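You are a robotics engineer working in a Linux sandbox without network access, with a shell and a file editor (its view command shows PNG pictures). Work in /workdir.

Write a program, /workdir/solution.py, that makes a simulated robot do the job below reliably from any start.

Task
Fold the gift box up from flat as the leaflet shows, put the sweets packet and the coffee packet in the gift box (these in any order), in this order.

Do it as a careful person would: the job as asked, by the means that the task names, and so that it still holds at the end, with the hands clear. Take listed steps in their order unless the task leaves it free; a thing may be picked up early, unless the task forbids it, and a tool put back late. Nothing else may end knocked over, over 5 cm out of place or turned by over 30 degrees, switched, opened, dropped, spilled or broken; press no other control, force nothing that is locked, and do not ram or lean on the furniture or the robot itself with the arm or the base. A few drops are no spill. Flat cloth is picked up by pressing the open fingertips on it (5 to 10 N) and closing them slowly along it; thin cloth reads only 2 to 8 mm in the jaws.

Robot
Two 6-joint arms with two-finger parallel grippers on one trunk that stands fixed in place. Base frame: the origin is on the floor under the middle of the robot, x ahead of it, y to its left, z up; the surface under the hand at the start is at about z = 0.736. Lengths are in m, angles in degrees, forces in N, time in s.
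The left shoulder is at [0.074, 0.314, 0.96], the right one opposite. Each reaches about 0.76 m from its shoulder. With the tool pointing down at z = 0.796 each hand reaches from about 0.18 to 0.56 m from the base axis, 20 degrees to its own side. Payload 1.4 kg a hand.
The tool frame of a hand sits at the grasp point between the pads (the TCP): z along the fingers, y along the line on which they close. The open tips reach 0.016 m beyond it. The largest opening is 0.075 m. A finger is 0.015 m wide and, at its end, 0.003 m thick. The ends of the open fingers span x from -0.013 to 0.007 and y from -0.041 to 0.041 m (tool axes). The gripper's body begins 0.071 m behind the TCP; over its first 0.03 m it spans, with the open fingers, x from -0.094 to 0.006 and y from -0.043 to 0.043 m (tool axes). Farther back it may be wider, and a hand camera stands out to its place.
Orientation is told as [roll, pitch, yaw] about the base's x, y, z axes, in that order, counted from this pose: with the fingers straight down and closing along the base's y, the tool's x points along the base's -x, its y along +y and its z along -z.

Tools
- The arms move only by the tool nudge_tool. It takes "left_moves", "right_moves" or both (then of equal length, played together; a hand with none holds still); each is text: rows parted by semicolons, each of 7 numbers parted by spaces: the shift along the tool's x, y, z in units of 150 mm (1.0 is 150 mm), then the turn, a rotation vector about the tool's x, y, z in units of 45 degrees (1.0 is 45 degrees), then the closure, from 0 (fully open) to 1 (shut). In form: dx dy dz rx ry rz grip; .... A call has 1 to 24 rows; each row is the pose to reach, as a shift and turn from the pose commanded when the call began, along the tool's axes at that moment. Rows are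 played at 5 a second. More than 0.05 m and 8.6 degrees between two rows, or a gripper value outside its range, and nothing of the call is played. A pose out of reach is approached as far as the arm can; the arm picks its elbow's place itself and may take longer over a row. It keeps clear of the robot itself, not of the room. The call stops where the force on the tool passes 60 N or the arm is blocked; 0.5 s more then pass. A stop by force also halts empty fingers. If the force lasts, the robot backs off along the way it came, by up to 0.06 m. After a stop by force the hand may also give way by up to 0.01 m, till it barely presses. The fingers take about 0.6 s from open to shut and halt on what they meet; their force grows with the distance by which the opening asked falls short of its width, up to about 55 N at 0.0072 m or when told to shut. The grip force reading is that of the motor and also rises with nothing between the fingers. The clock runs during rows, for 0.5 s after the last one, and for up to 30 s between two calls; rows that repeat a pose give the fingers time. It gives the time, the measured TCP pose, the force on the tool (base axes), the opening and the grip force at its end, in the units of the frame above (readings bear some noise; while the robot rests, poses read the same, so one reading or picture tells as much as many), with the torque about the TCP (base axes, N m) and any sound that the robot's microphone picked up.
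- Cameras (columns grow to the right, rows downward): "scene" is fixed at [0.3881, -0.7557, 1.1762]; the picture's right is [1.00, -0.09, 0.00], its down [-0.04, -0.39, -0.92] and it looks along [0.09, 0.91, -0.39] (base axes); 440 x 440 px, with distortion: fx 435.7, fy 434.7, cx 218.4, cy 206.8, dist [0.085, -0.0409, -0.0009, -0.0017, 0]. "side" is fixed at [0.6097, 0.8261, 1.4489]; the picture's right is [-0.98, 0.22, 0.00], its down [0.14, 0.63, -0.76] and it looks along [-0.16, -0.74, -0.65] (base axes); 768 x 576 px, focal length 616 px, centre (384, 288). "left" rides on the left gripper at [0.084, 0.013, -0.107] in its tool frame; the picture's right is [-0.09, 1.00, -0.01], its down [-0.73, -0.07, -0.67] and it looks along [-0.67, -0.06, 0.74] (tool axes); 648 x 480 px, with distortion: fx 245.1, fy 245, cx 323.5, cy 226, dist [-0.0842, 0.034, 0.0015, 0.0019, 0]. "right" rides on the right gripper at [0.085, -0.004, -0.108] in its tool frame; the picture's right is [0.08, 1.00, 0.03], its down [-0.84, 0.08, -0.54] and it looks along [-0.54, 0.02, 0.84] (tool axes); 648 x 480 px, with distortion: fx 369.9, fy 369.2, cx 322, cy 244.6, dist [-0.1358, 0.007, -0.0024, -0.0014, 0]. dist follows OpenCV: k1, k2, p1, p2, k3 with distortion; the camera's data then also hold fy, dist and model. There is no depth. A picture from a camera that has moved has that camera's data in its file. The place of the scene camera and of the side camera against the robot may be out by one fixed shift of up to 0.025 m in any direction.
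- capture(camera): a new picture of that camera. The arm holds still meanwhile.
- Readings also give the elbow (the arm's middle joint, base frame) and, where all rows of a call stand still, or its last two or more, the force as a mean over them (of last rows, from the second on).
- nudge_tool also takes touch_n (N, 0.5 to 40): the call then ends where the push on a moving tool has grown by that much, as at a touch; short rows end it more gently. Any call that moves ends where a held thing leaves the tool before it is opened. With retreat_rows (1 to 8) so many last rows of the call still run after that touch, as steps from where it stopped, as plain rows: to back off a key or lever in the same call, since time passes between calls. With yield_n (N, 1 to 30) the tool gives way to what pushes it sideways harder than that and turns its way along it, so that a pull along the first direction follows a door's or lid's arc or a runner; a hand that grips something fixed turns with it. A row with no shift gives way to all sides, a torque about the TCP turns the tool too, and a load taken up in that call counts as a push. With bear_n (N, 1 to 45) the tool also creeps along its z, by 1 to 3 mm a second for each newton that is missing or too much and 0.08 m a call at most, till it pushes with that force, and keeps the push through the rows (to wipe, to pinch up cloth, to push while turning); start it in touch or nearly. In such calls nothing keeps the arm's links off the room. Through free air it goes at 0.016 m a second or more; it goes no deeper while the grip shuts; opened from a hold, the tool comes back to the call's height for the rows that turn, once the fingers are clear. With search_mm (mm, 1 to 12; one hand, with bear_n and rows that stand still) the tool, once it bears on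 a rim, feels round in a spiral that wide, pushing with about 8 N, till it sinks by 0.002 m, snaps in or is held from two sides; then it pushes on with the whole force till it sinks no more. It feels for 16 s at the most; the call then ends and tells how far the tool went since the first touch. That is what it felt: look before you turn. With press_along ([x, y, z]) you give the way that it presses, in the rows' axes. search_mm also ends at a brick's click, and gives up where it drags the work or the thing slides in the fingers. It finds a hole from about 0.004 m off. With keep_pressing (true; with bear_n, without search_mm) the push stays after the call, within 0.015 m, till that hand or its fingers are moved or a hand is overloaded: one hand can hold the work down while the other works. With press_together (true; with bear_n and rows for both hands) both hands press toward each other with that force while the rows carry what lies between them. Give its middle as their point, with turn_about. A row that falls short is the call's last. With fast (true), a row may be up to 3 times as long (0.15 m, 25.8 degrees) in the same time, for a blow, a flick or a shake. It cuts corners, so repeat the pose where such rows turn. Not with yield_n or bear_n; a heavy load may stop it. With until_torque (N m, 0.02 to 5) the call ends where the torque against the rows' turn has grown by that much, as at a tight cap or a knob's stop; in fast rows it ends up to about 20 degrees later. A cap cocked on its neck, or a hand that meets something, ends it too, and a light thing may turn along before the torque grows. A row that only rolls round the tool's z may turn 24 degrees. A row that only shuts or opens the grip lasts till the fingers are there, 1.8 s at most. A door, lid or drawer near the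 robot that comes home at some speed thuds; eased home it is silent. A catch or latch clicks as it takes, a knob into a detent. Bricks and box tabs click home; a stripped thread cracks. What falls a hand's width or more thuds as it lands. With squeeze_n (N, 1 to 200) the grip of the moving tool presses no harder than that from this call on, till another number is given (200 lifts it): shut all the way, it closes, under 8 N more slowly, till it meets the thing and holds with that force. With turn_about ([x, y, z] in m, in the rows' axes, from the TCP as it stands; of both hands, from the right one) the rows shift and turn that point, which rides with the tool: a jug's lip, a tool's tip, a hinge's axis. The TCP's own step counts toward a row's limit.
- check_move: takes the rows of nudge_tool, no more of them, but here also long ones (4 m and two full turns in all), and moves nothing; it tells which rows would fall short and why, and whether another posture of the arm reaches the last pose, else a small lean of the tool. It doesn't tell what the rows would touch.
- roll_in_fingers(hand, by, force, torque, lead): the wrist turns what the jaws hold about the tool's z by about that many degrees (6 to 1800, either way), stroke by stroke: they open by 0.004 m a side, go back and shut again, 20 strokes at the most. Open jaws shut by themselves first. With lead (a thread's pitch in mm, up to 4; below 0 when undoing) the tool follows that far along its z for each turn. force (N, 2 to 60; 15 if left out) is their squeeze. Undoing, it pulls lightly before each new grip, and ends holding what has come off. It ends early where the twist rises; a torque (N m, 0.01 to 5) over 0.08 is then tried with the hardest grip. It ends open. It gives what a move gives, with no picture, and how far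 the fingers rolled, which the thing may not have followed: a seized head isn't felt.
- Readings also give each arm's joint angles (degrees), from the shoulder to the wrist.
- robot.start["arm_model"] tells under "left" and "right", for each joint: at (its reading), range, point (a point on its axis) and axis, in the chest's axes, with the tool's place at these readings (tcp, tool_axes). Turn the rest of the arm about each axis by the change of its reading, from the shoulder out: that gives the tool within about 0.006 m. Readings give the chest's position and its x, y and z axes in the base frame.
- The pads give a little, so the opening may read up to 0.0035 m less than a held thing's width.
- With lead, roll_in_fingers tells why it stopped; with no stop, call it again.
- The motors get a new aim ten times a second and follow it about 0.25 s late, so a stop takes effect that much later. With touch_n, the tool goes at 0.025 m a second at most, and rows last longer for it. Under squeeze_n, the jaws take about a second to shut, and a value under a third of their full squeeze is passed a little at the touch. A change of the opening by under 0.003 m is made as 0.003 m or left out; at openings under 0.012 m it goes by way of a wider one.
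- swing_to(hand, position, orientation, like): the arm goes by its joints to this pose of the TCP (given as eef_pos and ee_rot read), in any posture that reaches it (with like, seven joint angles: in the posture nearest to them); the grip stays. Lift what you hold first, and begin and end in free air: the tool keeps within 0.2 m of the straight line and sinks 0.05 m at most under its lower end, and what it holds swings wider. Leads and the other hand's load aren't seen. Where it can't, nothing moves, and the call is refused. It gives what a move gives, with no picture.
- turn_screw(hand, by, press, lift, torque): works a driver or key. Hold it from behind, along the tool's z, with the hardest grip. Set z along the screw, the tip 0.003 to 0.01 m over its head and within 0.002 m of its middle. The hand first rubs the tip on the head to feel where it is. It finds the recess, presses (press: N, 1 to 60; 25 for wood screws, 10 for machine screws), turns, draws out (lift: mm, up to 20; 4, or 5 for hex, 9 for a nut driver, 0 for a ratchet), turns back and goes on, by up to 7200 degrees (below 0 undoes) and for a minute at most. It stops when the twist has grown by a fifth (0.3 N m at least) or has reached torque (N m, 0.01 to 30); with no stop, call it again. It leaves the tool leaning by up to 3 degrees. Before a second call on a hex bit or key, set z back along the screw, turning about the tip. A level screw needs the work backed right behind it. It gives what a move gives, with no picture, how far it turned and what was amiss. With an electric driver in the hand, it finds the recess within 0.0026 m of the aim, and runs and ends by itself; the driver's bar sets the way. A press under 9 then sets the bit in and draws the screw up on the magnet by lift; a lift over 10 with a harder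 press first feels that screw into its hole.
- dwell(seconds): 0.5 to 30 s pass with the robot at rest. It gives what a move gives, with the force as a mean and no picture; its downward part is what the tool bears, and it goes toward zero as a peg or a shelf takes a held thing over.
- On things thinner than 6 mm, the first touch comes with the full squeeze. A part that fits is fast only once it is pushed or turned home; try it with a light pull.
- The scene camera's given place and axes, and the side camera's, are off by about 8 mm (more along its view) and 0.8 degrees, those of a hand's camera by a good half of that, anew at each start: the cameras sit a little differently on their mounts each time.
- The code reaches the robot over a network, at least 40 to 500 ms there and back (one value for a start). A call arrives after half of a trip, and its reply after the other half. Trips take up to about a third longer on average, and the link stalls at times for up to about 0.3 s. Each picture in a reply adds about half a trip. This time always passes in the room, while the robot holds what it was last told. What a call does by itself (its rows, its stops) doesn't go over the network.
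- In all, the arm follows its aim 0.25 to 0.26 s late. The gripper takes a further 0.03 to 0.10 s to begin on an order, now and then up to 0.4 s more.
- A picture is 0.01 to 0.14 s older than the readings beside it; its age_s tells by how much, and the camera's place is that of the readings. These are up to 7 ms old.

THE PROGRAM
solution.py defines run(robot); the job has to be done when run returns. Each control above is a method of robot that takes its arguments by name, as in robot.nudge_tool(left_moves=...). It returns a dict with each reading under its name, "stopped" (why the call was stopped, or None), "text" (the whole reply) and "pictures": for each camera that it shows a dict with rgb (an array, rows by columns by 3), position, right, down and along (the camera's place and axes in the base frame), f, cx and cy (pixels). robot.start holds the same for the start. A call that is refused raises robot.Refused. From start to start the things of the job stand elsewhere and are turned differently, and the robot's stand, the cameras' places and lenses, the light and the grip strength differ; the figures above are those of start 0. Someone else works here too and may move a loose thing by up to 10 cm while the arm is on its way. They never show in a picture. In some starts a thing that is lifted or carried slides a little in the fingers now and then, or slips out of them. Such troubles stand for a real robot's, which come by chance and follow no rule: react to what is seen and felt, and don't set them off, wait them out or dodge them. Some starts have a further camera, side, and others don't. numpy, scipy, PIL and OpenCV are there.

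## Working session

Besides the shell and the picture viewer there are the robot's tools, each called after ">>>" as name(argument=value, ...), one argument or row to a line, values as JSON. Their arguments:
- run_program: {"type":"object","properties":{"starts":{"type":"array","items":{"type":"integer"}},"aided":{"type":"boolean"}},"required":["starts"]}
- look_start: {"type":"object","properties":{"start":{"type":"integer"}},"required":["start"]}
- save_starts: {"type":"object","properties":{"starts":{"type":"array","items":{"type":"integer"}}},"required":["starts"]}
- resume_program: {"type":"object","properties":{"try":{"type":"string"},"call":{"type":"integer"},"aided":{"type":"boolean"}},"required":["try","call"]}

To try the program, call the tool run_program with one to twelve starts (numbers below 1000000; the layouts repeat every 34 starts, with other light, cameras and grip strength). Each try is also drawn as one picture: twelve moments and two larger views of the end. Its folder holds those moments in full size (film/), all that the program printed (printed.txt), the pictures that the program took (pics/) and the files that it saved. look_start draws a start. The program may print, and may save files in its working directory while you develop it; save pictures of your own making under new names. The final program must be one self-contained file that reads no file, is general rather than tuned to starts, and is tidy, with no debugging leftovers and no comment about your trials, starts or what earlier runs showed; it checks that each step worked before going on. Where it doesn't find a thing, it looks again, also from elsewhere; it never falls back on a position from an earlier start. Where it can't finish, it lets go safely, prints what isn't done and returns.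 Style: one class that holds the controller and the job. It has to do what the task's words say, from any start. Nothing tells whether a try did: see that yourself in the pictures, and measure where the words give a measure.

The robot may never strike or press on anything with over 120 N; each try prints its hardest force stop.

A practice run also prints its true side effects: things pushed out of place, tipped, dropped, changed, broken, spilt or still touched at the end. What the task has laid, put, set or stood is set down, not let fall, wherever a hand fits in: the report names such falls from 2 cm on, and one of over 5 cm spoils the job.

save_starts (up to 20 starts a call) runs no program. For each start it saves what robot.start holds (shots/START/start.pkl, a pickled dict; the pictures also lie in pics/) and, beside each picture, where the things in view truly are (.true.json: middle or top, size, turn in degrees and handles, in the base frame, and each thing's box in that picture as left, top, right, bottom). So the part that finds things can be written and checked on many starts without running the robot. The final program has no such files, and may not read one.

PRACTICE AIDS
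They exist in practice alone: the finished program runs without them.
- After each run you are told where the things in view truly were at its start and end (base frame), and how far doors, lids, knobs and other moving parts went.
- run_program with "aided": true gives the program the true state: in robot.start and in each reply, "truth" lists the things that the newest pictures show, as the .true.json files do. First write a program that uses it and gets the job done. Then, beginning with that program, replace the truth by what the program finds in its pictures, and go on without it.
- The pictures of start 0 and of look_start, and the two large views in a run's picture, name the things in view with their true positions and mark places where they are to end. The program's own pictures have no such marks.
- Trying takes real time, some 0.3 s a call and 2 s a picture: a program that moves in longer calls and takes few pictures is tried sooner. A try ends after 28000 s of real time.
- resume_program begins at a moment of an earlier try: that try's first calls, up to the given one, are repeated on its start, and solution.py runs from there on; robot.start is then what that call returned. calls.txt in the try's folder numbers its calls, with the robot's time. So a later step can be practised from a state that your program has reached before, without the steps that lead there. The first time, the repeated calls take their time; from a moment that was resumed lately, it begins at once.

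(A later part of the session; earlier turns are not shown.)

```bash
cd /workdir && cat src/e_fold.py src/f_job.py dev/devrun.py dev/cfg.py dev/build.sh dev/ed.py solution.py
```

```text
    # ---------------------------------------------------------------- the long walls

    def at(self, place, turn, opening=None, force=(0, 0, 0), point=TIP):
        """A way point given in the box frame."""
        box = self.on_table(self.place())
        return key(carry(box, place), box[:3, :3] @ turn, opening, box[:3, :3] @ force, point)

    def break_crease(self, wall):
        """Lifts a flat wall a little: one finger pins the floor, the other grips the edge and rolls up."""
        edge = WALL_CREASE + WALL_HEIGHT * cos(self.angle("wall", wall))
        upright, y = across(RIGHT, 0), -45
        landing = rot(wall * 2.5 * Y) @ upright
        over = self.at((wall * (edge + 6), y, 10), landing, OPEN, point=fingertip(-wall, OPEN))
        self.travel({RIGHT: raised(over, 50)})
        self.doubt([("wall", wall)], [15], range(0, 60, 2))
        self.move(RIGHT, over, step=10, free=True)
        self.move(RIGHT, self.at((wall * (edge + 6 - OPEN / 2), y, CARD / 2), landing, force=-28 * Z),
                  step=6, force_step=6)
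        self.move(RIGHT, self.aim(RIGHT, opening=45), hold=5, squeeze_n=12)
        self.note("sq", RIGHT)
        width = self.width(RIGHT)
        if width < 60:
            raise RuntimeError("the finger has missed the wall's edge")
        rolls = [self.at((wall * (edge + 1 - width), y, CARD), rot(-wall * angle * Y) @ upright,
                         force=-22 * Z, point=fingertip(wall, width)) for angle in np.linspace(0, 28, 10)]
        self.move(RIGHT, *rolls, hold=15)
        self.note("roll", RIGHT)
        self.move(RIGHT, rolls[3], turn_step=5)
        self.grip(RIGHT, OPEN)

    @staticmethod
    def wall_span(angle, depth):
        """The opening at which the jaws just hold a wall; below 82 degrees it lies slantwise in them."""
        slant = np.maximum(0, 82 - angle)
        return CARD / cos(slant) + depth * tan(slant)

    def astride(self, side, wall, angle, depth=26, slack=(0, 0), lowest=None, press=0):
        """A way point with the jaws round a wall's edge: shut, or with slack outside and inside it."""
        lean = rot(wall * (90 - max(angle, 82)) * Y)
        turn = lean @ across(side)
        width = min(OPEN, self.wall_span(angle, depth) + sum(slack))
        edge = (wall * WALL_CREASE, side * 60, CARD / 2) + rot(wall * (90 - angle) * Y) @ (wall * CARD / 2, 0, WALL_HEIGHT)
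        place = edge + lean @ (wall * (slack[0] - width / 2), 0, -depth)
        if lowest is not None:
            place += lean[:, 2] * (lowest - place[2] + np.abs(turn[2, :2]) @ (6, width / 2 + 3.3)) / lean[2, 2]
        return self.at(place, turn, width if any(slack) else 0, -press * Z)

    def wedge_up(self, wall):
        """Shuts the jaws on a slanting wall, which sets it upright, and creases it beyond that."""
        angle = self.angle("wall", wall)
        depth = min(30, WALL_HEIGHT * sin(angle) - 2)
        around = self.astride(RIGHT, wall, angle, depth, (7, 17), lowest=1)
        self.travel({RIGHT: raised(around, 70)})
        self.doubt([("wall", wall)], [60], range(0, 110, 3))
        self.move(RIGHT, raised(around, 9), step=12, free=True)
        self.move(RIGHT, around, self.astride(RIGHT, wall, angle, depth, (-4, 28), lowest=1), step=5, hold=2)
        self.note("down", RIGHT)
        self.state[SLOT["box"]] -= 3 * wall * rot(self.place()[2] * Z) @ X
        self.move(RIGHT, self.astride(RIGHT, wall, angle, depth, lowest=1), hold=4, squeeze_n=30)
        self.note("sq", RIGHT)
        angles = np.arange(angle, 82, 0.25)
        rows = np.cumsum(np.maximum(-np.gradient(self.wall_span(angles, depth)) / 2, 0.25 / 4))
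        self.move(RIGHT, *(self.astride(RIGHT, wall, passed, depth)
                           for passed in np.interp(np.arange(1, rows[-1] + 1), rows, angles)), hold=2)
        self.note("up", RIGHT)
        if not 1 < self.width(RIGHT) < 12:
            raise RuntimeError("the wall has slipped out of the jaws")
        self.move(RIGHT, *(self.astride(RIGHT, wall, passed, depth, press=5) for passed in np.linspace(82, 114, 7)),
                  hold=14, squeeze_n=60)
        self.note("114", RIGHT)
        self.move(RIGHT, *(self.astride(RIGHT, wall, passed, depth) for passed in np.linspace(110, 82, 6)))
        self.grip(RIGHT, 40)

    def raise_wall(self, wall):
        if not self.is_at(self.wall_station(), 25, 10):
            return self.stroke()
        if self.angle("wall", wall) < 10:
            self.break_crease(wall)
        else:
            self.wedge_up(wall)
        return self.look()

    def hold(self, side, wall, y=0):
        """Has one hand hold the box down at its station by a wall, which it keeps upright."""
        if self.holder != (side, wall):
            self.release()
            angle = self.angle("wall", wall)
            around = self.astride(side, wall, angle, slack=(14, 18))
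            self.travel({side: raised(around, 55)})
            self.doubt([("wall", wall)], [88], range(30, 120, 3))
            self.move(side, around, free=True)
            self.move(side, self.astride(side, wall, angle), hold=4, squeeze_n=50)
            self.move(side, *(self.astride(side, wall, passed) for passed in np.linspace(angle, 88, 8)))
            self.note("pinched", side)
            if not 1 < self.width(side) < 8:
                raise RuntimeError("the jaws have missed the wall")
            self.holder = side, wall
        elif self.is_at(self.station(y)):
            return
        self.state[SLOT["box"]] = self.station(y)
        self.move(side, self.astride(side, wall, 88), step=15)
        self.move(side, self.astride(side, wall, 88, press=8), hold=1)
        self.look()

    def release(self):
        if self.holder:
            self.hold(*self.holder)
            (side, wall), self.holder = self.holder, None
            self.doubt([("wall", wall)], [80], range(30, 120, 3))
            self.move(side, self.aim(side, opening=38, force=0 * Z), hold=2)
            self.look()

    def push_wall_over(self, wall):
        """Folds a wall far inward, so that it springs back no farther than upright."""
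        self.hold(RIGHT, -wall)

        def behind(angle, push=0, clear=0):
            x, z = (WALL_HEIGHT * cos(angle) + 7, 40) if angle < 90 else \
                (42 * cos(angle) + 5 * sin(angle), 42 * sin(angle) - CARD / 2 * cos(angle))
            force = push * np.clip((angle - 70) / 50, 0, 1) * np.array([-wall * sin(angle), 0, cos(angle)])
            return self.at((wall * (WALL_CREASE + x + clear), 50, CARD / 2 + z), across(LEFT), 0, force)

        start = self.angle("wall", wall)
        self.travel({LEFT: raised(behind(start, clear=12), 50)})
        self.doubt([("wall", wall)], [82], range(30, 120, 3))
        self.move(LEFT, behind(start, clear=12), free=True)
        self.move(LEFT, *(behind(angle, 4) for angle in np.linspace(start, 162, 14)), hold=20)
        self.note("over", LEFT)
        self.move(LEFT, *(behind(angle, 1) for angle in np.linspace(148, 80, 6)), behind(80, clear=8))
        self.look()

    # ---------------------------------------------------------------- the ears and the ends

    def fold_ear(self, wall, side):
        """Pushes an ear far round, so that it springs back to stand across the box's end."""
        self.hold(-side, wall)
        lean = rot(wall * (90 - max(75, self.angle("wall", wall))) * Y)

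        def behind(angle):
            offset = lean @ rot(side * wall * angle * Z) @ (wall * (5 + 8 * abs(sin(angle))), side * 40, 38)
            return self.at((wall * WALL_CREASE, side * EAR_CREASE, CARD / 2) + offset, across(side, 22), 0)

        start = self.angle("ear", wall, side) - 25
        self.travel({side: raised(behind(start), 50)})
        self.doubt([("ear", wall, side)], [88], range(-12, 130, 3))
        self.move(side, behind(start), free=True)
        self.move(side, *(behind(angle) for angle in np.linspace(start, 155, 18)), hold=18)
        self.note("ear", side)
        self.move(side, *(behind(angle) for angle in range(145, 55, -15)))
        self.look()

    def at_end(self, side, out, height, lean, opening=0, force=(0, 0), finger=1):
        """A way point for the outer (1) or inner (-1) fingertip, the hand leaning out over the end."""
        return self.at((20, side * out, height), rot(-side * lean * X) @ facing(0), opening,
                       (0, side * force[0], force[1]), fingertip(side * finger, opening))

    def doubt_end(self, side, likely):
        shapes = (0, 0), (20, 25), (50, 60), (80, 100)
        self.doubt([(part, side) for part in ("outer", "top", "inner")], likely,
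                   [(outer, *shape) for outer in range(0, 91, 5) for shape in shapes])

    def raise_end(self, side):
        """Tips the box to get a finger under its end flap, and pushes the outer wall upright."""
        held = self.aim(-side)
        self.travel({side: self.at_end(side, 280, 90, 55)})
        self.move_both({-side: [raised(held, 35)], side: [self.at_end(side, 255, 12, 55)]}, free=True)
        self.note("lift", side)
        self.move(side, self.at_end(side, 215, 6, 55), step=12)
        self.move_both({-side: [changed(held, force=-12 * Z)], side: [self.at_end(side, 205, 28, 55)]}, step=8)
        self.note("set", side)
        self.move(side, self.at_end(side, 175, 42, 55), self.at_end(side, 140, 38, 55),
                  self.at_end(side, END_CREASE, 42, 55, force=(-3, 0)), step=8, hold=15)
        self.note("upright", side)

    def roll_end_over(self, side):
        """Rolls the inner wall over with one finger while the other backs the outer wall.

        Pinched flat, the tabs stand beyond their slots; the jaws open slowly to let them drop in.
        """
        def rolling(bend):
            out = END_CREASE - END_TOP * sin(bend / 2) - 38 * sin(bend) + CARD * cos(bend)
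            height = CARD / 2 + END_HEIGHT + END_TOP * cos(bend / 2) + 38 * cos(bend) + CARD * sin(bend)
            lean = np.interp(bend, (0, 90, 130), (45, 25, 0))
            return self.at_end(side, out, height, lean, (117 - out) / cos(lean),
                               (-2.5 * cos(bend), -2.5 * sin(bend)), finger=-1)

        self.move(side, self.at_end(side, 118, 60, 50), self.at_end(side, 120, 95, 45), step=10)
        self.move(side, *(rolling(bend) for bend in np.linspace(0, 135, 36)), hold=4, squeeze_n=200)
        self.note("rolled", side)
        self.move(side, self.at_end(side, 115, 24, 0, 40), self.at_end(side, 114, 12, 0, 35, (0, -3)), step=4, hold=2)
        self.note("deep", side)
        pinch = self.at_end(side, 106, 14, 0)
        self.move(side, pinch, hold=15, squeeze_n=30)
        self.note("pinch", side)
        self.move(side, *(changed(pinch, opening=opening) for opening in np.linspace(5, 16, 22)))
        self.grip(side, 28)
        self.note("open", side)

    def press_end_home(self, side):
        """Presses on the rolled end's top until both its tabs have clicked."""
        top = self.at((0, side * (END_CREASE - 4), END_HEIGHT + 4), across(side, 15), 50)
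        self.travel({side: raised(top, 25)})
        self.move(side, raised(top, 8), free=True)
        for force in (5, 10, 16, 24):
            self.move(side, changed(top, force=-force * Z), hold=2)
            self.note(f"press{force}", side)
            if self.clicks >= 2 * len(self.locked) + 2:
                break

    def fold_end(self, side):
        self.hold(-side, FAR, -side * 50)
        if self.angle("outer", side) < 80 or self.angle("top", side) + self.angle("inner", side) < 160:
            self.doubt_end(side, (90, 80, 100))
            self.raise_end(side)
            self.roll_end_over(side)
        else:
            self.press_end_home(side)
        if self.clicks >= 2 * len(self.locked) + 2:
            self.locked.add(side)
        self.look()

    # ---------------------------------------------------------------- the job

    def let_go(self):
        """Opens both hands and takes them up, whatever they were doing."""
        if self.holder:
            self.doubt([("wall", self.holder[1])], [80], range(30, 120, 3))
        self.holder = None
        for side in SIDES:
            for _ in range(3):
                try:
                    self.move(side, self.aim(side, force=0 * Z, opening=min(OPEN, self.width(side) + 20)), hold=3)
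                    self.rise(side, 100)
                    self.synchronise(side)
                    break
                except RuntimeError as trouble:
                    print(f"While letting go: {trouble}")

    def achieve(self, goal, done, action, tries=4):
        """Repeats an action until its goal is seen to be reached."""
        for _ in range(tries):
            if done():
                return
            try:
                action()
            except RuntimeError as trouble:
                print(f"Setback with {goal}: {trouble}")
                self.let_go()
                self.look()
                for name in PACKETS:
                    self.find_packet(name)
        if not done():
            raise RuntimeError(f"{goal} did not succeed")

    def prepare(self):
        self.calibrate()
        for name in PACKETS:
            self.find_packet(name)
        self.feel_table_edge()

    def make_room(self):
        for name in PACKETS:
            self.achieve(f"putting the {name} aside", lambda: not self.in_the_way(name, self.packets[name]),
                         lambda: self.put_aside(name))
        self.look()
        self.achieve("laying the blank straight", lambda: self.is_at(self.wall_station()), self.stroke, 9)

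    def raise_walls(self):
        for wall in WALLS:
            self.achieve(f"raising the {WALL_NAME[wall]} wall", lambda: self.angle("wall", wall) > 42,
                         lambda: self.raise_wall(wall), 10)
        self.achieve("creasing the near wall", lambda: self.angle("wall", NEAR) > 76, lambda: self.push_wall_over(NEAR))

    def fold_ears(self):
        for wall, side in ((FAR, LEFT), (NEAR, LEFT), (NEAR, RIGHT), (FAR, RIGHT)):
            self.achieve(f"folding the {WALL_NAME[wall]} {SIDE_NAME[side]} ear",
                         lambda: self.angle("ear", wall, side) > 72, lambda: self.fold_ear(wall, side))

    def fold_ends(self):
        for side in (RIGHT, LEFT):
            self.achieve(f"locking the {SIDE_NAME[side]} end", lambda: side in self.locked,
                         lambda: self.fold_end(side), 6)
        self.release()

    def pack_packets(self):
        for name in PACKETS:
            self.achieve(f"packing the {name}", lambda: self.in_box(name), lambda: self.pack(name))
        self.look()

    def work(self):
        steps = [self.prepare, self.make_room, self.raise_walls, self.fold_ears, self.fold_ends, self.pack_packets]
        try:
            while steps:
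                steps[0]()
                steps.pop(0)
            print("The box is folded and both packets are in it.")
        except RuntimeError as trouble:
            self.let_go()
            print(f"Stopped: {trouble}. Not done: " + ", ".join(step.__name__.replace("_", " ") for step in steps))


def run(robot):
    GiftBoxPacker(robot).work()
"""logging / resuming subclass"""
import sys,os,pickle,copy,time,glob,importlib,traceback,builtins
sys.path.insert(0,'/workdir/dev')
import prog
from prog import *
import cfg
I=lambda v:str(np.round(v).astype(int).tolist()).replace(' ','')
ORDER=[('wall',-1),('wall',1)]+[c for s in SIDES for c in(('ear',-1,s),('ear',1,s),('outer',s),('top',s),('inner',s))]
def fmt(a):
    g=lambda i,j:','.join('-' if a.get(c) is None else f'{a[c]:.0f}' for c in ORDER[i:j]).replace('-0','0')
    return f"W[{g(0,2)}] L[{g(2,4)}|{g(4,7)}] R[{g(7,9)}|{g(9,12)}]".replace('|0,0,0','').replace(' L[0,0]','').replace(' R[0,0]','')
class Spy:
    def __init__(s,robot,dev): s._r=robot; s._d=dev; s.start=robot.start; s.Refused=robot.Refused
    def __getattr__(s,n):
        def f(**k):
            r=getattr(s._r,n)(**k); s._d.heard(r); return r
        return f
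class Dev(GiftBoxPacker):
    def __init__(s,robot):
        s.f=open('log.txt','a'); s.th={}; s.names={}; s.fresh=set(); s.stage=0; s.nlook=0; s.t0=time.time(); s.states=[]
        prog.print=lambda *a:s.log('PRINT',*a)
        if robot.start['time']>0.05:
            S=pickle.load(open('/workdir/tmp/state.pkl','rb')); s.__dict__.update(S); s.robot=Spy(robot,s); s.views=[]; s.log('resumed',S['reading']['time'],robot.start['time'])
        else:
            super().__init__(Spy(robot,s))
        n=int(os.getcwd().rsplit('start',1)[1]) if 'start' in os.getcwd() else 0
        if cfg.NOSIDE(n): s.fixed_cameras=['scene']
        s.log('cams',s.fixed_cameras); s.heard(robot.start)
    def log(s,*a): print(*a,file=s.f); s.f.flush()
    def heard(s,r):
        if 'truth' in r:
            s.fresh={t['name'] for t in r['truth']}; s.th.update({t['name']:t for t in r['truth']})
        for l in r['text'].split('\n'):
            if not l.startswith(('left_','right_','chest','time','left joints','right joints','taken','stops so far')): s.log('   !!',l[:200])
    def true_place(s):
        t=s.th['gift box']; y0=s.place()[2]; y=t['yaw']-90; a,c='gift box left outer wall','gift box right outer wall'
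        if a in s.fresh and c in s.fresh:
            d=np.array(s.th[a]['pivot'])-s.th[c]['pivot']; y=np.degrees(np.arctan2(d[1],d[0]))-90
        return np.array([t['centre'][0]*1e3,t['centre'][1]*1e3,(y-y0+90)%180-90+y0])
    def true_angles(s):
        B=inverse(s.on_table(s.true_place())); o={}
        for n,t in s.th.items():
            if 'now' not in t: continue
            if n in s.fresh:
                x,y=(int(v) for v in np.sign(carry(B,np.array(t['pivot'])*1e3)[:2]))
                s.names[n]=('ear',x,y) if 'ear' in n else ('outer',y) if 'outer' in n else ('top',y) if 'top' in n else ('inner',y) if 'inner' in n else ('wall',x)
            if n in s.names: o[s.names[n]]=t['now']
        return o
    def note(s,tag,side):
        o=f"  [{tag}] {s.reading['time']:.0f}s "; B=s.on_table(s.place())
        if 'gift box' in s.th: o+=f"moved{I(s.true_place()+s.err-s.place())}"+(f" tilt{s.th['gift box']['tilt']}" if s.th['gift box']['tilt'] else '')+' '+fmt(s.true_angles())
        s.log(o+f" |{SIDE_NAME[side][0]} {I(carry(inverse(B)@s.tool(side),s.arms[side].point))} lag{I(s.lag(side))} F{I(s.read(side,'force'))} w{s.width(side):.0f}")
        if tag in cfg.SNAP: s.robot.capture(camera=s.fixed_cameras[-1])
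    def view(s,name,picture):
        v=super().view(name,picture); v.pic={**picture,'rgb':cv2.imencode('.png',picture['rgb'])[1]}
        v.arm=copy.deepcopy(s.arms.get(name)); return v
    def snapshot(s):
        d={k:v for k,v in vars(s).items() if k not in('robot','f','views','states','t0')}; d['reading']={k:v for k,v in s.reading.items() if k!='pictures'}; return copy.deepcopy(d)
    def record(s,kind,views,args,snap):
        s.nlook+=1; pickle.dump(dict(kind=kind,snap=snap,args=args,pics=[(v.name,v.pic,v.arm) for v in views]),open(f'look{s.nlook:03d}.pkl','wb'))
    def locate_box(s,*a,**k):
        s.record('box',s.views,(a,k),s.snapshot()); q=super().locate_box(*a,**k); o=f"look{s.nlook} {s.reading['time']:.0f}s q{q:.2f} {I(s.place())} {fmt({c:s.angle(*c) for c in ORDER})}"
        if 'gift box' in s.th:
            s.err=s.place()-s.true_place(); T=s.true_angles(); o+=f" err{I(s.err)} z{s.table()-s.th['gift box']['foot_top_z'][0]*1e3:.0f}"
            if max([abs(s.angle(*c)-v) for c,v in T.items()]+[0])>4: o+=' TRUE '+fmt(T)
            if cfg.TRUTH:
                for c,v in T.items(): s.state[SLOT[c]]=v
                q=1
        s.log(o); return q
    def perr(s,name):
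        t=s.th.get(name+' packet')
        if not t: return ''
        d=s.packets[name]-[t['centre'][0]*1e3,t['centre'][1]*1e3,t['yaw']]; d[2]=(d[2]+90)%180-90; return f'err{I(d)}'+(f" tilt{t['tilt']}" if t['tilt'] else '')
    def locate_packet(s,name,views,*a):
        s.record('packet',views,(name,a),s.snapshot()); o=super().locate_packet(name,views,*a); s.scores=getattr(s,'scores',[])[-1:]+[round(o[1]/len(views),2)]; return o
    def find_packet(s,name): super().find_packet(name); s.log(f'find{s.nlook}',name,I(s.packets[name]),s.scores,s.perr(name))
    def look_under_hand(s,name,side):
        o=super().look_under_hand(name,side); s.log(f'under{s.nlook}',name,I(s.packets[name]),s.scores[-1],s.perr(name)); return o
    def feel_table_edge(s): super().feel_table_edge(); s.log('edge',round(s.table_edge),'offsets',*[s.offsets(h).round(1) for h in SIDES],*[I(s.state[SLOT['mount',h]][:3]) for h in SIDES])
    def keep(s,goal):
        s.states.append((goal,s.snapshot())); pickle.dump(s.states,open('states.pkl','wb')); s.log(f'== {len(s.states)-1} {goal}')
    def achieve(s,goal,done,action,*a):
        def act(): s.keep(goal); action()
        return super().achieve(goal,done,act,*a)
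    def work(s):
        names=['prepare','make_room','raise_walls','fold_ears','fold_ends','pack_packets']
        try:
            while s.stage<len(names):
                getattr(s,names[s.stage])(); s.stage+=1
                if names[s.stage-1]==cfg.STOP: s.keep('end'); break
            s.log('DONE')
        except RuntimeError as e: s.log('GAVE UP',e); s.let_go()
        except Exception: s.log(traceback.format_exc()[-900:])
        s.log(f"time {s.reading['time']:.0f} real {time.time()-s.t0:.0f} cpu {time.process_time():.0f}")
NOSIDE=lambda n:False
TRUTH=False
STOP=None
SNAP=()
#!/bin/bash
cd /workdir; cat src/[a-z]_*.py > dev/prog.py; python3 -c "import ast;ast.parse(open('dev/prog.py').read())"
import glob
def rep(a,b,n=1):
    hits=[f for f in sorted(glob.glob('/workdir/src/*.py')) if a in open(f).read()]
    c=sum(open(f).read().count(a) for f in hits)
    if c!=n: print('!! MISMATCH',c,repr(a[:70])); return
    for f in hits: s=open(f).read(); open(f,'w').write(s.replace(a,b))
def method(name,text):
    """replace a whole method (or delete it with text='')"""
    import re
    for f in sorted(glob.glob('/workdir/src/*.py')):
        s=open(f).read(); m=re.search(r'(    @staticmethod\n)?    def '+name+r'\(.*?(?=\n    (def |@|# ---)|\n\ndef |\Z)',s,re.S)
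        if m: open(f,'w').write(s[:m.start()]+(text.strip('\n')+'\n' if text else '')+(s[m.end()+(not text):] or ('\n' if text else ''))); return
    print('!! NO METHOD',name)
import sys; sys.path.insert(0,'/workdir/dev')
from devrun import Dev
def run(robot):
    Dev(robot).work()
```

```bash
cd /workdir && cat src/c_sight.py
```

```text
    # ---------------------------------------------------------------- the estimate

    def table(self):
        return self.state[SLOT["table"]][0]

    def angle(self, *crease):
        return self.state[SLOT[crease]][0]

    def place(self):
        """The x, y and yaw of the box."""
        return self.state[SLOT["box"]]

    def on_table(self, place):
        return pose((place[0], place[1], self.table()), rot(place[2] * Z))

    def assume(self, name, value, spread):
        """Replaces what is known of a quantity."""
        slot = SLOT[name]
        self.state[slot] = value
        self.covariance[slot] = self.covariance[:, slot] = 0
        self.covariance[slot, slot] = np.square(spread)

    def doubt(self, creases, likely, possible):
        """Notes that some creases have been worked on: the next look tries all their possible angles."""
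        self.doubts[tuple(creases)] = possible
        for crease, angle in zip(creases, likely):
            self.assume(crease, angle, 30)

    def panel_frames(self):
        """The frame of each panel, and the twists by which the estimated quantities move it."""
        box = self.on_table(self.place())
        twists = np.zeros((len(self.state), 6))
        twists[SLOT["box"]] = slide_twists(X), slide_twists(Y), turn_twists(box[:3, 3], Z)
        twists[SLOT["table"]] = slide_twists(Z)
        found = {"floor": (box, twists)}
        for name, panel in list(PANELS.items())[1:]:
            frame, twists = found[panel.parent][0], found[panel.parent][1].copy()
            twists[SLOT[name]] = turn_twists(carry(frame, panel.point), frame[:3, :3] @ panel.axis)
            found[name] = frame @ hinged(panel.point, panel.axis * self.angle(*name)), twists
        return [np.array(part) for part in zip(*found.values())]

    def camera(self, view):
        """The true frame of a view's camera, and the twists by which the estimated quantities move it."""
        frame, twists = view.frame, np.zeros((len(self.state), 6))
        if view.name in SIDES:
            joints = view.joints + self.offsets(view.name) + self.state[SLOT["play", view.name]]
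            tool, joint_twists = self.forward(view.name, joints)
            frame = tool @ self.arms[view.name].camera
            twists[SLOT["offsets", view.name]] = twists[SLOT["play", view.name]] = joint_twists
        shift, turn = self.state[SLOT["mount", view.name]].reshape(2, 3)
        frame = frame @ pose(shift, rot(turn))
        axes = frame[:3, :3].T
        twists[SLOT["mount", view.name]] = *slide_twists(axes), *turn_twists(frame[:3, 3], axes)
        return frame, twists

    def update(self, prior, findings, reach):
        """One robust least-squares step from the prior state; gives the covariance that goes with it."""
        slopes, errors, spreads = (np.concatenate([getattr(finding, name) for finding in findings])
                                   for name in ("slopes", "errors", "spreads"))
        weighted = slopes.T / (spreads ** 2 * (1 + (errors / (reach / 4 + spreads / 4)) ** 2))
        known = np.linalg.inv(self.covariance)
        covariance = np.linalg.inv(known + weighted @ slopes)
        self.state += covariance @ (weighted @ errors - known @ (self.state - prior))
        return (covariance + covariance.T) / 2

    # ---------------------------------------------------------------- pictures

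    def capture(self, name):
        camera = SIDE_NAME.get(name, name)
        return self.view(name, self.robot.capture(camera=camera)["pictures"][camera])

    def view(self, name, picture):
        """The lens and place of a picture, and maps of its colours relative to the grey of the table."""
        view = SimpleNamespace(
            name=name, tips=None, distortion=picture.get("dist", np.zeros(5)),
            focal=np.array([picture["f"], picture.get("fy", picture["f"])]),
            centre=np.array([picture["cx"], picture["cy"]]),
            frame=pose_from_axes(picture["position"], [picture[axis] for axis in ("right", "down", "along")]))
        if name in SIDES:
            tool = view.frame @ inverse(self.arms[name].camera)
            view.joints = self.backward(name, tool, self.read_joints(name), 0)[0]
        rgb = cv2.GaussianBlur(np.float32(picture["rgb"]), (0, 0), 0.7)
        grid = np.array([list(product(range(300, 600, 10), range(-450, 450, 10), [self.table()]))])
        greys = sample(rgb, project(view, self.camera(view)[0], grid))[0]
        greys = greys[(greys[:, 0] < 1.35 * greys[:, 1]) & (greys[:, 1] > 45)]
        if len(greys) > 60:
            self.whites[name] = np.median(greys[greys[:, 1] > 0.6 * np.percentile(greys[:, 1], 80)], axis=0)
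        red, green, blue = np.moveaxis(rgb / self.whites.get(name, 150), -1, 0)
        view.light = np.maximum(red, green)
        view.chroma = red - green
        redness = view.chroma / (red + green + 0.12)
        blueness = (blue - green) / (blue + green + 0.12)
        lit = view.light > 0.3

        def evidence(mask):
            return np.float32(np.where(mask, 1, -1 * lit))

        def patches(mask):
            return cv2.morphologyEx(np.uint8(mask), cv2.MORPH_CLOSE, disc(2))

        view.colours = {"box": evidence(redness > 0.29),
                        "sweets": evidence(patches((redness > 0.055) & (redness < 0.36) & (blueness > -0.25 * redness))),
                        "coffee": evidence(patches((redness < -0.055) & (blueness < 0.04)))}
        around = disc(4 if name in SIDES else 2)
        closed = cv2.morphologyEx(redness, cv2.MORPH_CLOSE, around)
        brighter = cv2.morphologyEx(green, cv2.MORPH_TOPHAT, around) / (green + 0.05)
        view.cuts = np.minimum((closed - redness) / (np.abs(closed) + 0.05), brighter) * (closed > 0.29)
        if name in SIDES and self.table_edge is None:
            view.tips = self.find_fingertips(view)
        return view

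    def find_fingertips(self, view):
        """The pixels of the two dark, open fingertips in a hand's picture."""
        mount = self.arms[view.name].camera
        size = int(view.focal[0] * 0.14)
        tips = []
        for left, top in np.int32(project(view, mount, TIP_CORNERS) - size):
            window = view.light[max(top, 0):top + 3 * size, max(left, 0):left + 2 * size]
            if window.shape != (3 * size, 2 * size):
                return None
            dark, bright = np.percentile(window[2 * size:], 15), np.percentile(window[:size // 2], 30)
            mask = cv2.morphologyEx(np.uint8(window < (dark + bright) / 2), cv2.MORPH_OPEN, np.ones((3, 3)))
            count, labels, stats, _ = cv2.connectedComponentsWithStats(mask)
            if count < 2 or bright < dark + 0.25:
                return None
            rows, columns = np.nonzero(labels == 1 + stats[1:, cv2.CC_STAT_AREA].argmax())
            if rows.min() < 3:
                return None
            tips.append((left + columns[rows <= rows.min() + 2].mean(), top + rows.min() - 0.5))
        return np.array(tips)

    @staticmethod
    def point_finding(view, camera, points, pixels, twists, spread):
        """How far some points lie from the pixels at which they were seen."""
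        shown = project(view, camera, points)
        slopes = np.stack([project(view, camera, points + axis) - shown for axis in (X, Y, Z)], -1).reshape(-1, 3)
        good = (length(slopes) > 0) & (length(slopes) < 100) & (pixels.ravel() > -1000)
        return SimpleNamespace(slopes=(wrenches(np.repeat(points, 2, axis=0), unit(slopes)) @ twists.T)[good],
                               errors=(pixels - shown).ravel()[good] / length(slopes[good]),
                               spreads=np.full(good.sum(), spread))

    def fingertip_finding(self, view):
        camera, twists = self.camera(view)
        slot = SLOT["mount", view.name]
        shift, turn = self.state[slot].reshape(2, 3)
        tool = camera @ inverse(self.arms[view.name].camera @ pose(shift, rot(turn)))
        twists[np.setdiff1d(range(len(twists)), slot)] = 0
        return self.point_finding(view, camera, carry(tool, TIP_CORNERS), view.tips, -twists, 1.5)

    def edge_finding(self, view, reach, skipped=()):
        """How far the visible rims of the box lie from the picture's edges.

        Against the table a rim shows as a step out of the red, against other card as the light line
        of its cut edge.
        """
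        frames, twists = self.panel_frames()
        camera, camera_twists = self.camera(view)
        eye = camera[:3, 3]
        turns = frames[RIM.panel, :3, :3]
        points = np.einsum("nij,nj->ni", turns, RIM.place) + frames[RIM.panel, :3, 3]
        along, normal, sight = np.einsum("nij,nj->ni", turns, RIM.along), turns[:, :, 2], unit(eye - points)
        front = np.sign(np.sum(normal * sight, axis=1, keepdims=True))
        outward = unit(np.cross(along, sight)) * front
        distance = length(eye - points)
        beside = points + outward * np.maximum(4.5, 3 * distance / view.focal[0])[:, None]
        backed = np.isfinite(self.first_hit(frames, eye, beside))
        cut_shows = RIM.cut & (np.sum(np.cross(along, normal) * sight, axis=1) > 0.3)
        trusted = np.array([not set(panel.creases) & set(skipped) for panel in PANELS.values()])
        used = (self.first_hit(frames, eye, points) > distance - 2.5) & (cut_shows | ~backed) & trusted[RIM.panel]
        points = points + CARD / 2 * normal * front * ~backed[:, None]

        pixels = project(view, camera, points)
        direction = project(view, camera, points + outward) - pixels
        scale = np.clip(length(direction), 0.1, 5)
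        span = int(min(2 * reach * scale.max(), 90)) + 3
        steps = np.arange(-span, span + 1) / 2

        def profile(image, shift=0):
            return sample(image, pixels[:, None] + unit(direction)[:, None] * (steps + shift)[:, None])

        colour = view.colours["box"]
        fall = (profile(view.chroma, -1) - profile(view.chroma, 1)) / (np.abs(profile(view.chroma, -3)) + 0.05)
        fall *= (profile(colour, -3) > 0.5) & (profile(colour, 3) < -0.5)
        share = np.abs(steps) / np.maximum(reach * scale, 1.5)[:, None]
        response = np.where(backed[:, None], profile(view.cuts), fall / 2) * (share <= 1) * (1 - 0.3 * share)
        found = used & (response.max(axis=1) > 0.1)
        in_sight = (np.abs(profile(colour, -3) * profile(colour, 3)) > 0.2)[:, span]
        missed = used & ~found & in_sight
        slopes = np.einsum("nk,nsk->ns", wrenches(points, outward)[found], twists[RIM.panel[found]] - camera_twists)
        return SimpleNamespace(slopes=slopes, errors=(steps[response.argmax(axis=1)] / scale)[found],
                               spreads=3 * np.hypot(0.6 / scale[found], 0.7),
                               found=found.sum(), missed=np.where(backed, 0.3, 1)[missed].sum())

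    @staticmethod
    def first_hit(frames, eye, points):
        """How far rays from an eye toward some points go until they meet a panel."""
        nearest, rays = np.full(len(points), np.inf), unit(points - eye)
        for frame, panel in zip(frames, PANELS.values()):
            start, ways = carry(inverse(frame), eye), rays @ frame[:3, :3]
            distance = (CARD / 2 - start[2]) / (ways[:, 2] + 1e-12)
            inward = np.cross(Z, np.roll(panel.corners, -1, axis=0) - panel.corners)
            inside = ((start + ways * distance[:, None]) @ inward.T >= np.sum(panel.corners * inward, axis=1)).all(1)
            nearest = np.where(inside & (distance > 0), np.minimum(nearest, distance), nearest)
        return nearest

    def match(self, views, colour, solids, guess, span, turn_span, cell=4):
        """The place near a guess at which a thing best covers its colour, and how well (1 for each view)."""
        extent = length(np.vstack(solids)).max()
        size, shifts = int((extent + 120) / cell), int(span / cell)
        steps = np.arange(-size - shifts, size + shifts + 1) * cell
        grid = np.concatenate(np.meshgrid(guess[0] + steps, guess[1] + steps, self.table()), axis=-1)
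        cameras = [self.camera(view)[0] for view in views]
        maps = [sample(view.colours[colour], project(view, camera, grid)) for view, camera in zip(views, cameras)]
        best, best_score = guess, -np.inf
        for yaw in guess[2] + np.linspace(-turn_span, turn_span, 2 * int(turn_span * RAD * extent / cell / 3.5) + 3):
            scores = 0
            for camera, evidence in zip(cameras, maps):
                eye, stencil = camera[:3, 3], np.zeros((2 * size + 1,) * 2, np.float32)
                for solid in solids:
                    rays = carry(self.on_table((*guess[:2], yaw)), solid) - eye
                    shadow = eye + rays * (self.table() - eye[2]) / np.minimum(rays[:, 2:], -20)
                    corners = np.int32(((shadow[:, :2] - guess[:2]) / cell + size) * 16)
                    cv2.fillConvexPoly(stencil, cv2.convexHull(corners), 1, shift=4)
                stencil = 2 * stencil - cv2.dilate(stencil, disc(extent / 7 / cell))
                scores = scores + cv2.matchTemplate(evidence, stencil / np.abs(stencil).sum(), cv2.TM_CCORR)
            _, score, _, cells = cv2.minMaxLoc(scores)
            if score > best_score:
                best, best_score = np.r_[guess[:2] + (np.array(cells) - shifts) * cell, yaw], score
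        return best, best_score

    def match_box(self, views, span, turn_span):
        frames = self.panel_frames()[0]
        solids = [carry(inverse(frames[0]) @ frame, panel.corners) for frame, panel in zip(frames, PANELS.values())]
        return self.match(views, "box", solids, self.place(), span, turn_span)

    def locate_box(self, span=120, turn_span=24, aligning=False):
        """Fits the estimate to the newest views, and tells what share of the box's rims they show.

        While the cameras are still being aligned, each view is first searched by itself.
        """
        for side in SIDES:
            self.assume(("play", side), 0, FIRST_SPREAD[SLOT["play", side]])
        for crease in list(PANELS)[1:]:
            self.covariance[SLOT[crease], SLOT[crease]] += 9 * (self.angle(*crease) > 3)
        self.assume("box", self.match_box(self.views, span, turn_span)[0], (50, 50, 20))
        prior = self.state.copy()

        def refine(reach, skipped=()):
            edges = [self.edge_finding(view, reach, skipped) for view in self.views]
            tips = [self.fingertip_finding(view) for view in self.views if view.tips is not None]
            return self.update(prior, edges + tips, reach)

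        def tally(slot=None, angles=None):
            if slot is not None:
                self.state[slot] = angles
            edges = [self.edge_finding(view, 3) for view in self.views]
            return np.sum([(finding.found, finding.missed) for finding in edges], axis=0)

        if aligning:
            self.update(prior, [self.outline_finding(view) for view in self.views], 200)
            for reach in (24, 18, 14):
                refine(reach)
        for reach in (10, 7):
            refine(reach, sum(self.doubts, ()))
        for creases, possible in self.doubts.items():
            slot = np.concatenate([SLOT[crease] for crease in creases])
            self.state[slot] = prior[slot] = max(possible, key=lambda angles: tally(slot, angles) @ (1, -1))
        self.doubts = {}
        self.covariance = [refine(reach) for reach in (6, 4, 3)][-1]
        found, missed = tally()
        return found / (found + missed + 10)

    def outline_finding(self, view):
        """How far the blank lies from where one view alone shows it."""
        seen, score = self.match_box([view], 100, 10)
        camera, camera_twists = self.camera(view)
        frames, twists = self.panel_frames()
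        corners = PANELS["floor"].corners
        return self.point_finding(view, camera, carry(frames[0], corners),
                                  project(view, camera, carry(self.on_table(seen), corners)),
                                  twists[0] - camera_twists, 4 if score > 0.3 else 100)

    def locate_packet(self, name, views, guess, span):
        """Where the views show a packet best, and how well."""
        solid = np.array(list(product((-0.5, 0.5), (-0.5, 0.5), (0, 1)))) * PACKETS[name]
        rough = self.match(views, name, [solid], np.array(guess, float), span, 90)[0]
        closer = self.match(views, name, [solid], rough, 24, 90, cell=2)[0]
        return self.match(views, name, [solid], closer, 6, 9, cell=1)
```

```bash
cd /workdir && cat runs/044_start24/log.txt | cut -c1-190
```

```text
cams ['scene', 'side']
look1 6s q0.93 [417,-118,88] W[0,0] err[2,1,-1] z-2
look2 12s q0.90 [418,-120,88] W[0,0] err[3,-1,0] z-2
look3 17s q0.90 [417,-121,88] W[0,0] err[2,-2,0] z-1
look4 23s q0.90 [416,-123,88] W[0,0] err[1,-4,-1] z-1
look5 27s q0.91 [417,-124,88] W[0,0] err[2,-5,-1] z-1
find7 sweets [523,221,-68] [0.35, 0.25] err[3,-1,2]
find9 coffee [377,-391,-16] [0.03, 0.47] err[0,-5,-1]
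edge 198 offsets [ 0.6 -0.1  0.4 -2.3  0.6  3. ] [-0.4  0.1  0.   0.7  0.7 -0.3] [-1,0,-7] [1,0,-1]
== 0 putting the sweets aside
under10 sweets [528,218,-71] 0.89 err[8,-4,-1]
  [gripped] 54s moved[0,0,0] W[0,0] |l [343,-101,10] lag[-1,2,-1] F[-3,1,3] w52
  [set down] 60s moved[0,0,0] W[0,0] |l [490,47,9] lag[4,0,-4] F[0,-2,10] w52
under11 sweets [389,367,0] 0.88 err[8,-4,-1]
look12 69s q0.91 [417,-124,88] W[0,0] err[2,-5,-1] z-1
== 1 laying the blank straight
  [drag] 80s moved[-50,28,-13] W[0,0] |l [121,58,5] lag[-1,6,-2] F[5,-6,7] w0
  [drag] 82s moved[-51,28,-13] W[0,0] |l [124,59,4] lag[0,2,-1] F[2,-3,12] w0
  [drag] 83s moved[-51,28,-13] W[0,0] |l [125,59,4] lag[0,1,-1] F[-2,-3,12] w0
  [drag] 84s moved[-51,29,-14] W[0,0] |l [125,59,4] lag[0,1,-1] F[0,-4,12] w0
  [drag] 86s moved[-52,29,-14] W[0,0] |l [125,59,4] lag[0,1,-1] F[0,-4,12] w0
look13 92s q0.88 [360,-91,72] W[0,0] err[3,-4,-1] z-2
== 2 laying the blank straight
  [drag] 102s moved[-5,23,-11] W[0,0] |l [110,37,5] lag[1,2,-2] F[0,-5,6] w0
  [drag] 104s moved[-5,24,-12] W[0,0] |l [112,37,4] lag[0,0,-1] F[-4,-1,10] w0
  [drag] 105s moved[-5,24,-12] W[0,0] |l [112,37,4] lag[0,0,-1] F[-8,2,10] w0
  [drag] 106s moved[-5,25,-12] W[0,0] |l [113,37,4] lag[0,0,-1] F[-6,2,9] w0
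  [drag] 108s moved[-6,25,-13] W[0,0] |l [113,36,4] lag[-1,0,-1] F[-7,3,10] w0
look14 114s q0.90 [353,-66,59] W[0,0] err[3,-4,-1] z-3
== 3 laying the blank straight
  [drag] 124s moved[-7,27,-12] W[0,0] |l [110,53,4] lag[-1,-2,-1] F[-8,2,8] w0
  [drag] 126s moved[-7,27,-13] W[0,0] |l [109,53,4] lag[-1,-1,-1] F[-6,4,10] w0
  [drag] 127s moved[-7,27,-13] W[0,0] |l [109,53,4] lag[0,-1,-1] F[-4,4,10] w0
  [drag] 129s moved[-7,27,-13] W[0,0] |l [109,53,4] lag[0,-1,-1] F[-5,5,9] w0
  [drag] 130s moved[-11,28,-15] W[0,0] |l [109,54,4] lag[0,-1,-1] F[-7,6,13] w0
look15 135s q0.92 [339,-37,43] W[0,0] err[3,-4,-1] z-3
== 4 laying the blank straight
  [drag] 144s moved[4,14,-8] W[0,0] |l [82,70,5] lag[4,0,-2] F[-7,3,11] w0
  [drag] 145s moved[3,18,-10] W[0,0] |l [91,66,4] lag[-6,-4,-1] F[-7,3,11] w0
  [drag] 147s moved[3,18,-11] W[0,0] |l [90,66,4] lag[-4,-3,-1] F[0,1,9] w0
  [drag] 148s moved[3,18,-11] W[0,0] |l [88,66,4] lag[-4,-1,-1] F[2,1,8] w0
  [drag] 150s moved[3,18,-11] W[0,0] |l [88,66,4] lag[-3,-1,-1] F[2,1,9] w0
look16 156s q0.93 [342,-19,32] W[0,0] err[3,-3,-1] z-3
== 5 laying the blank straight
  [drag] 166s moved[31,16,-14] W[0,0] |l [106,61,4] lag[15,-2,-1] F[-10,2,15] w0
  [drag] 168s moved[31,16,-14] W[0,0] |l [144,39,9] lag[-29,-4,-6] F[-3,1,-2] w0
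  [drag] 169s moved[31,16,-14] W[0,0] |l [133,40,4] lag[-20,1,-1] F[2,0,4] w0
  [drag] 171s moved[31,16,-14] W[0,0] |l [132,41,4] lag[-18,1,-1] F[5,0,6] w0
  [drag] 172s moved[31,16,-14] W[0,0] |l [131,43,4] lag[-16,0,-1] F[6,2,7] w0
look17 178s q0.93 [373,-4,18] W[0,0] err[3,-4,-1] z-3
== 6 laying the blank straight
  [drag] 187s moved[8,5,-5] W[0,0] |l [46,87,4] lag[15,-4,-1] F[-10,2,8] w0
  [drag] 188s moved[9,5,-6] W[0,0] |l [88,67,11] lag[-32,2,-8] F[-3,1,-1] w0
  [drag] 190s moved[9,5,-6] W[0,0] |l [78,70,4] lag[-21,2,-1] F[1,2,5] w0
  [drag] 192s moved[9,5,-6] W[0,0] |l [77,71,4] lag[-20,1,-1] F[4,1,4] w0
  [drag] 193s moved[8,5,-6] W[0,0] |l [74,72,4] lag[-16,2,-1] F[6,-1,6] w0
look18 199s q0.94 [381,1,13] W[0,0] err[3,-4,-1] z-3
== 7 laying the blank straight
  [drag] 208s moved[3,1,-2] W[0,0] |l [24,89,4] lag[15,-3,-1] F[-12,3,9] w0
  [drag] 210s moved[3,1,-2] W[0,0] |l [69,72,11] lag[-32,3,-8] F[-3,1,-1] w0
  [drag] 211s moved[3,1,-2] W[0,0] |l [60,74,4] lag[-23,3,-1] F[2,2,5] w0
  [drag] 212s moved[2,1,-2] W[0,0] |l [57,75,4] lag[-20,3,-1] F[6,-2,1] w0
  [drag] 214s moved[1,1,-1] W[0,0] |l [53,77,3] lag[-16,2,0] F[5,0,7] w0
look19 220s q0.94 [382,1,11] W[0,0] err[3,-5,-1] z-3
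== 8 laying the blank straight
  [drag] 229s moved[3,0,-1] W[0,0] |l [18,90,4] lag[16,-3,-1] F[-11,2,9] w0
  [drag] 230s moved[3,0,-2] W[0,0] |l [67,72,13] lag[-35,5,-10] F[-2,0,0] w0
  [drag] 232s moved[3,0,-2] W[0,0] |l [54,78,4] lag[-21,1,-1] F[1,1,5] w0
  [drag] 233s moved[3,0,-2] W[0,0] |l [52,79,4] lag[-20,1,-1] F[5,-1,6] w0
  [drag] 235s moved[3,0,-2] W[0,0] |l [51,79,4] lag[-18,1,-1] F[6,-1,7] w0
look20 241s q0.94 [384,2,10] W[0,0] err[3,-4,-1] z-3
== 9 laying the blank straight
  [drag] 250s moved[1,0,0] W[0,0] |l [10,91,4] lag[18,-3,-1] F[-11,2,9] w0
  [drag] 251s moved[2,0,-1] W[0,0] |l [60,74,13] lag[-34,5,-10] F[-4,1,-1] w0
  [drag] 253s moved[2,0,-1] W[0,0] |l [49,79,4] lag[-22,3,-1] F[3,-1,5] w0
  [drag] 254s moved[1,0,-1] W[0,0] |l [48,79,4] lag[-21,2,-1] F[6,-2,7] w0
  [drag] 256s moved[1,0,-1] W[0,0] |l [46,80,4] lag[-19,2,-1] F[9,-1,7] w0
look21 262s q0.94 [382,1,10] W[0,0] err[3,-5,-1] z-3
GAVE UP laying the blank straight did not succeed
time 271 real 316 cpu 12
```

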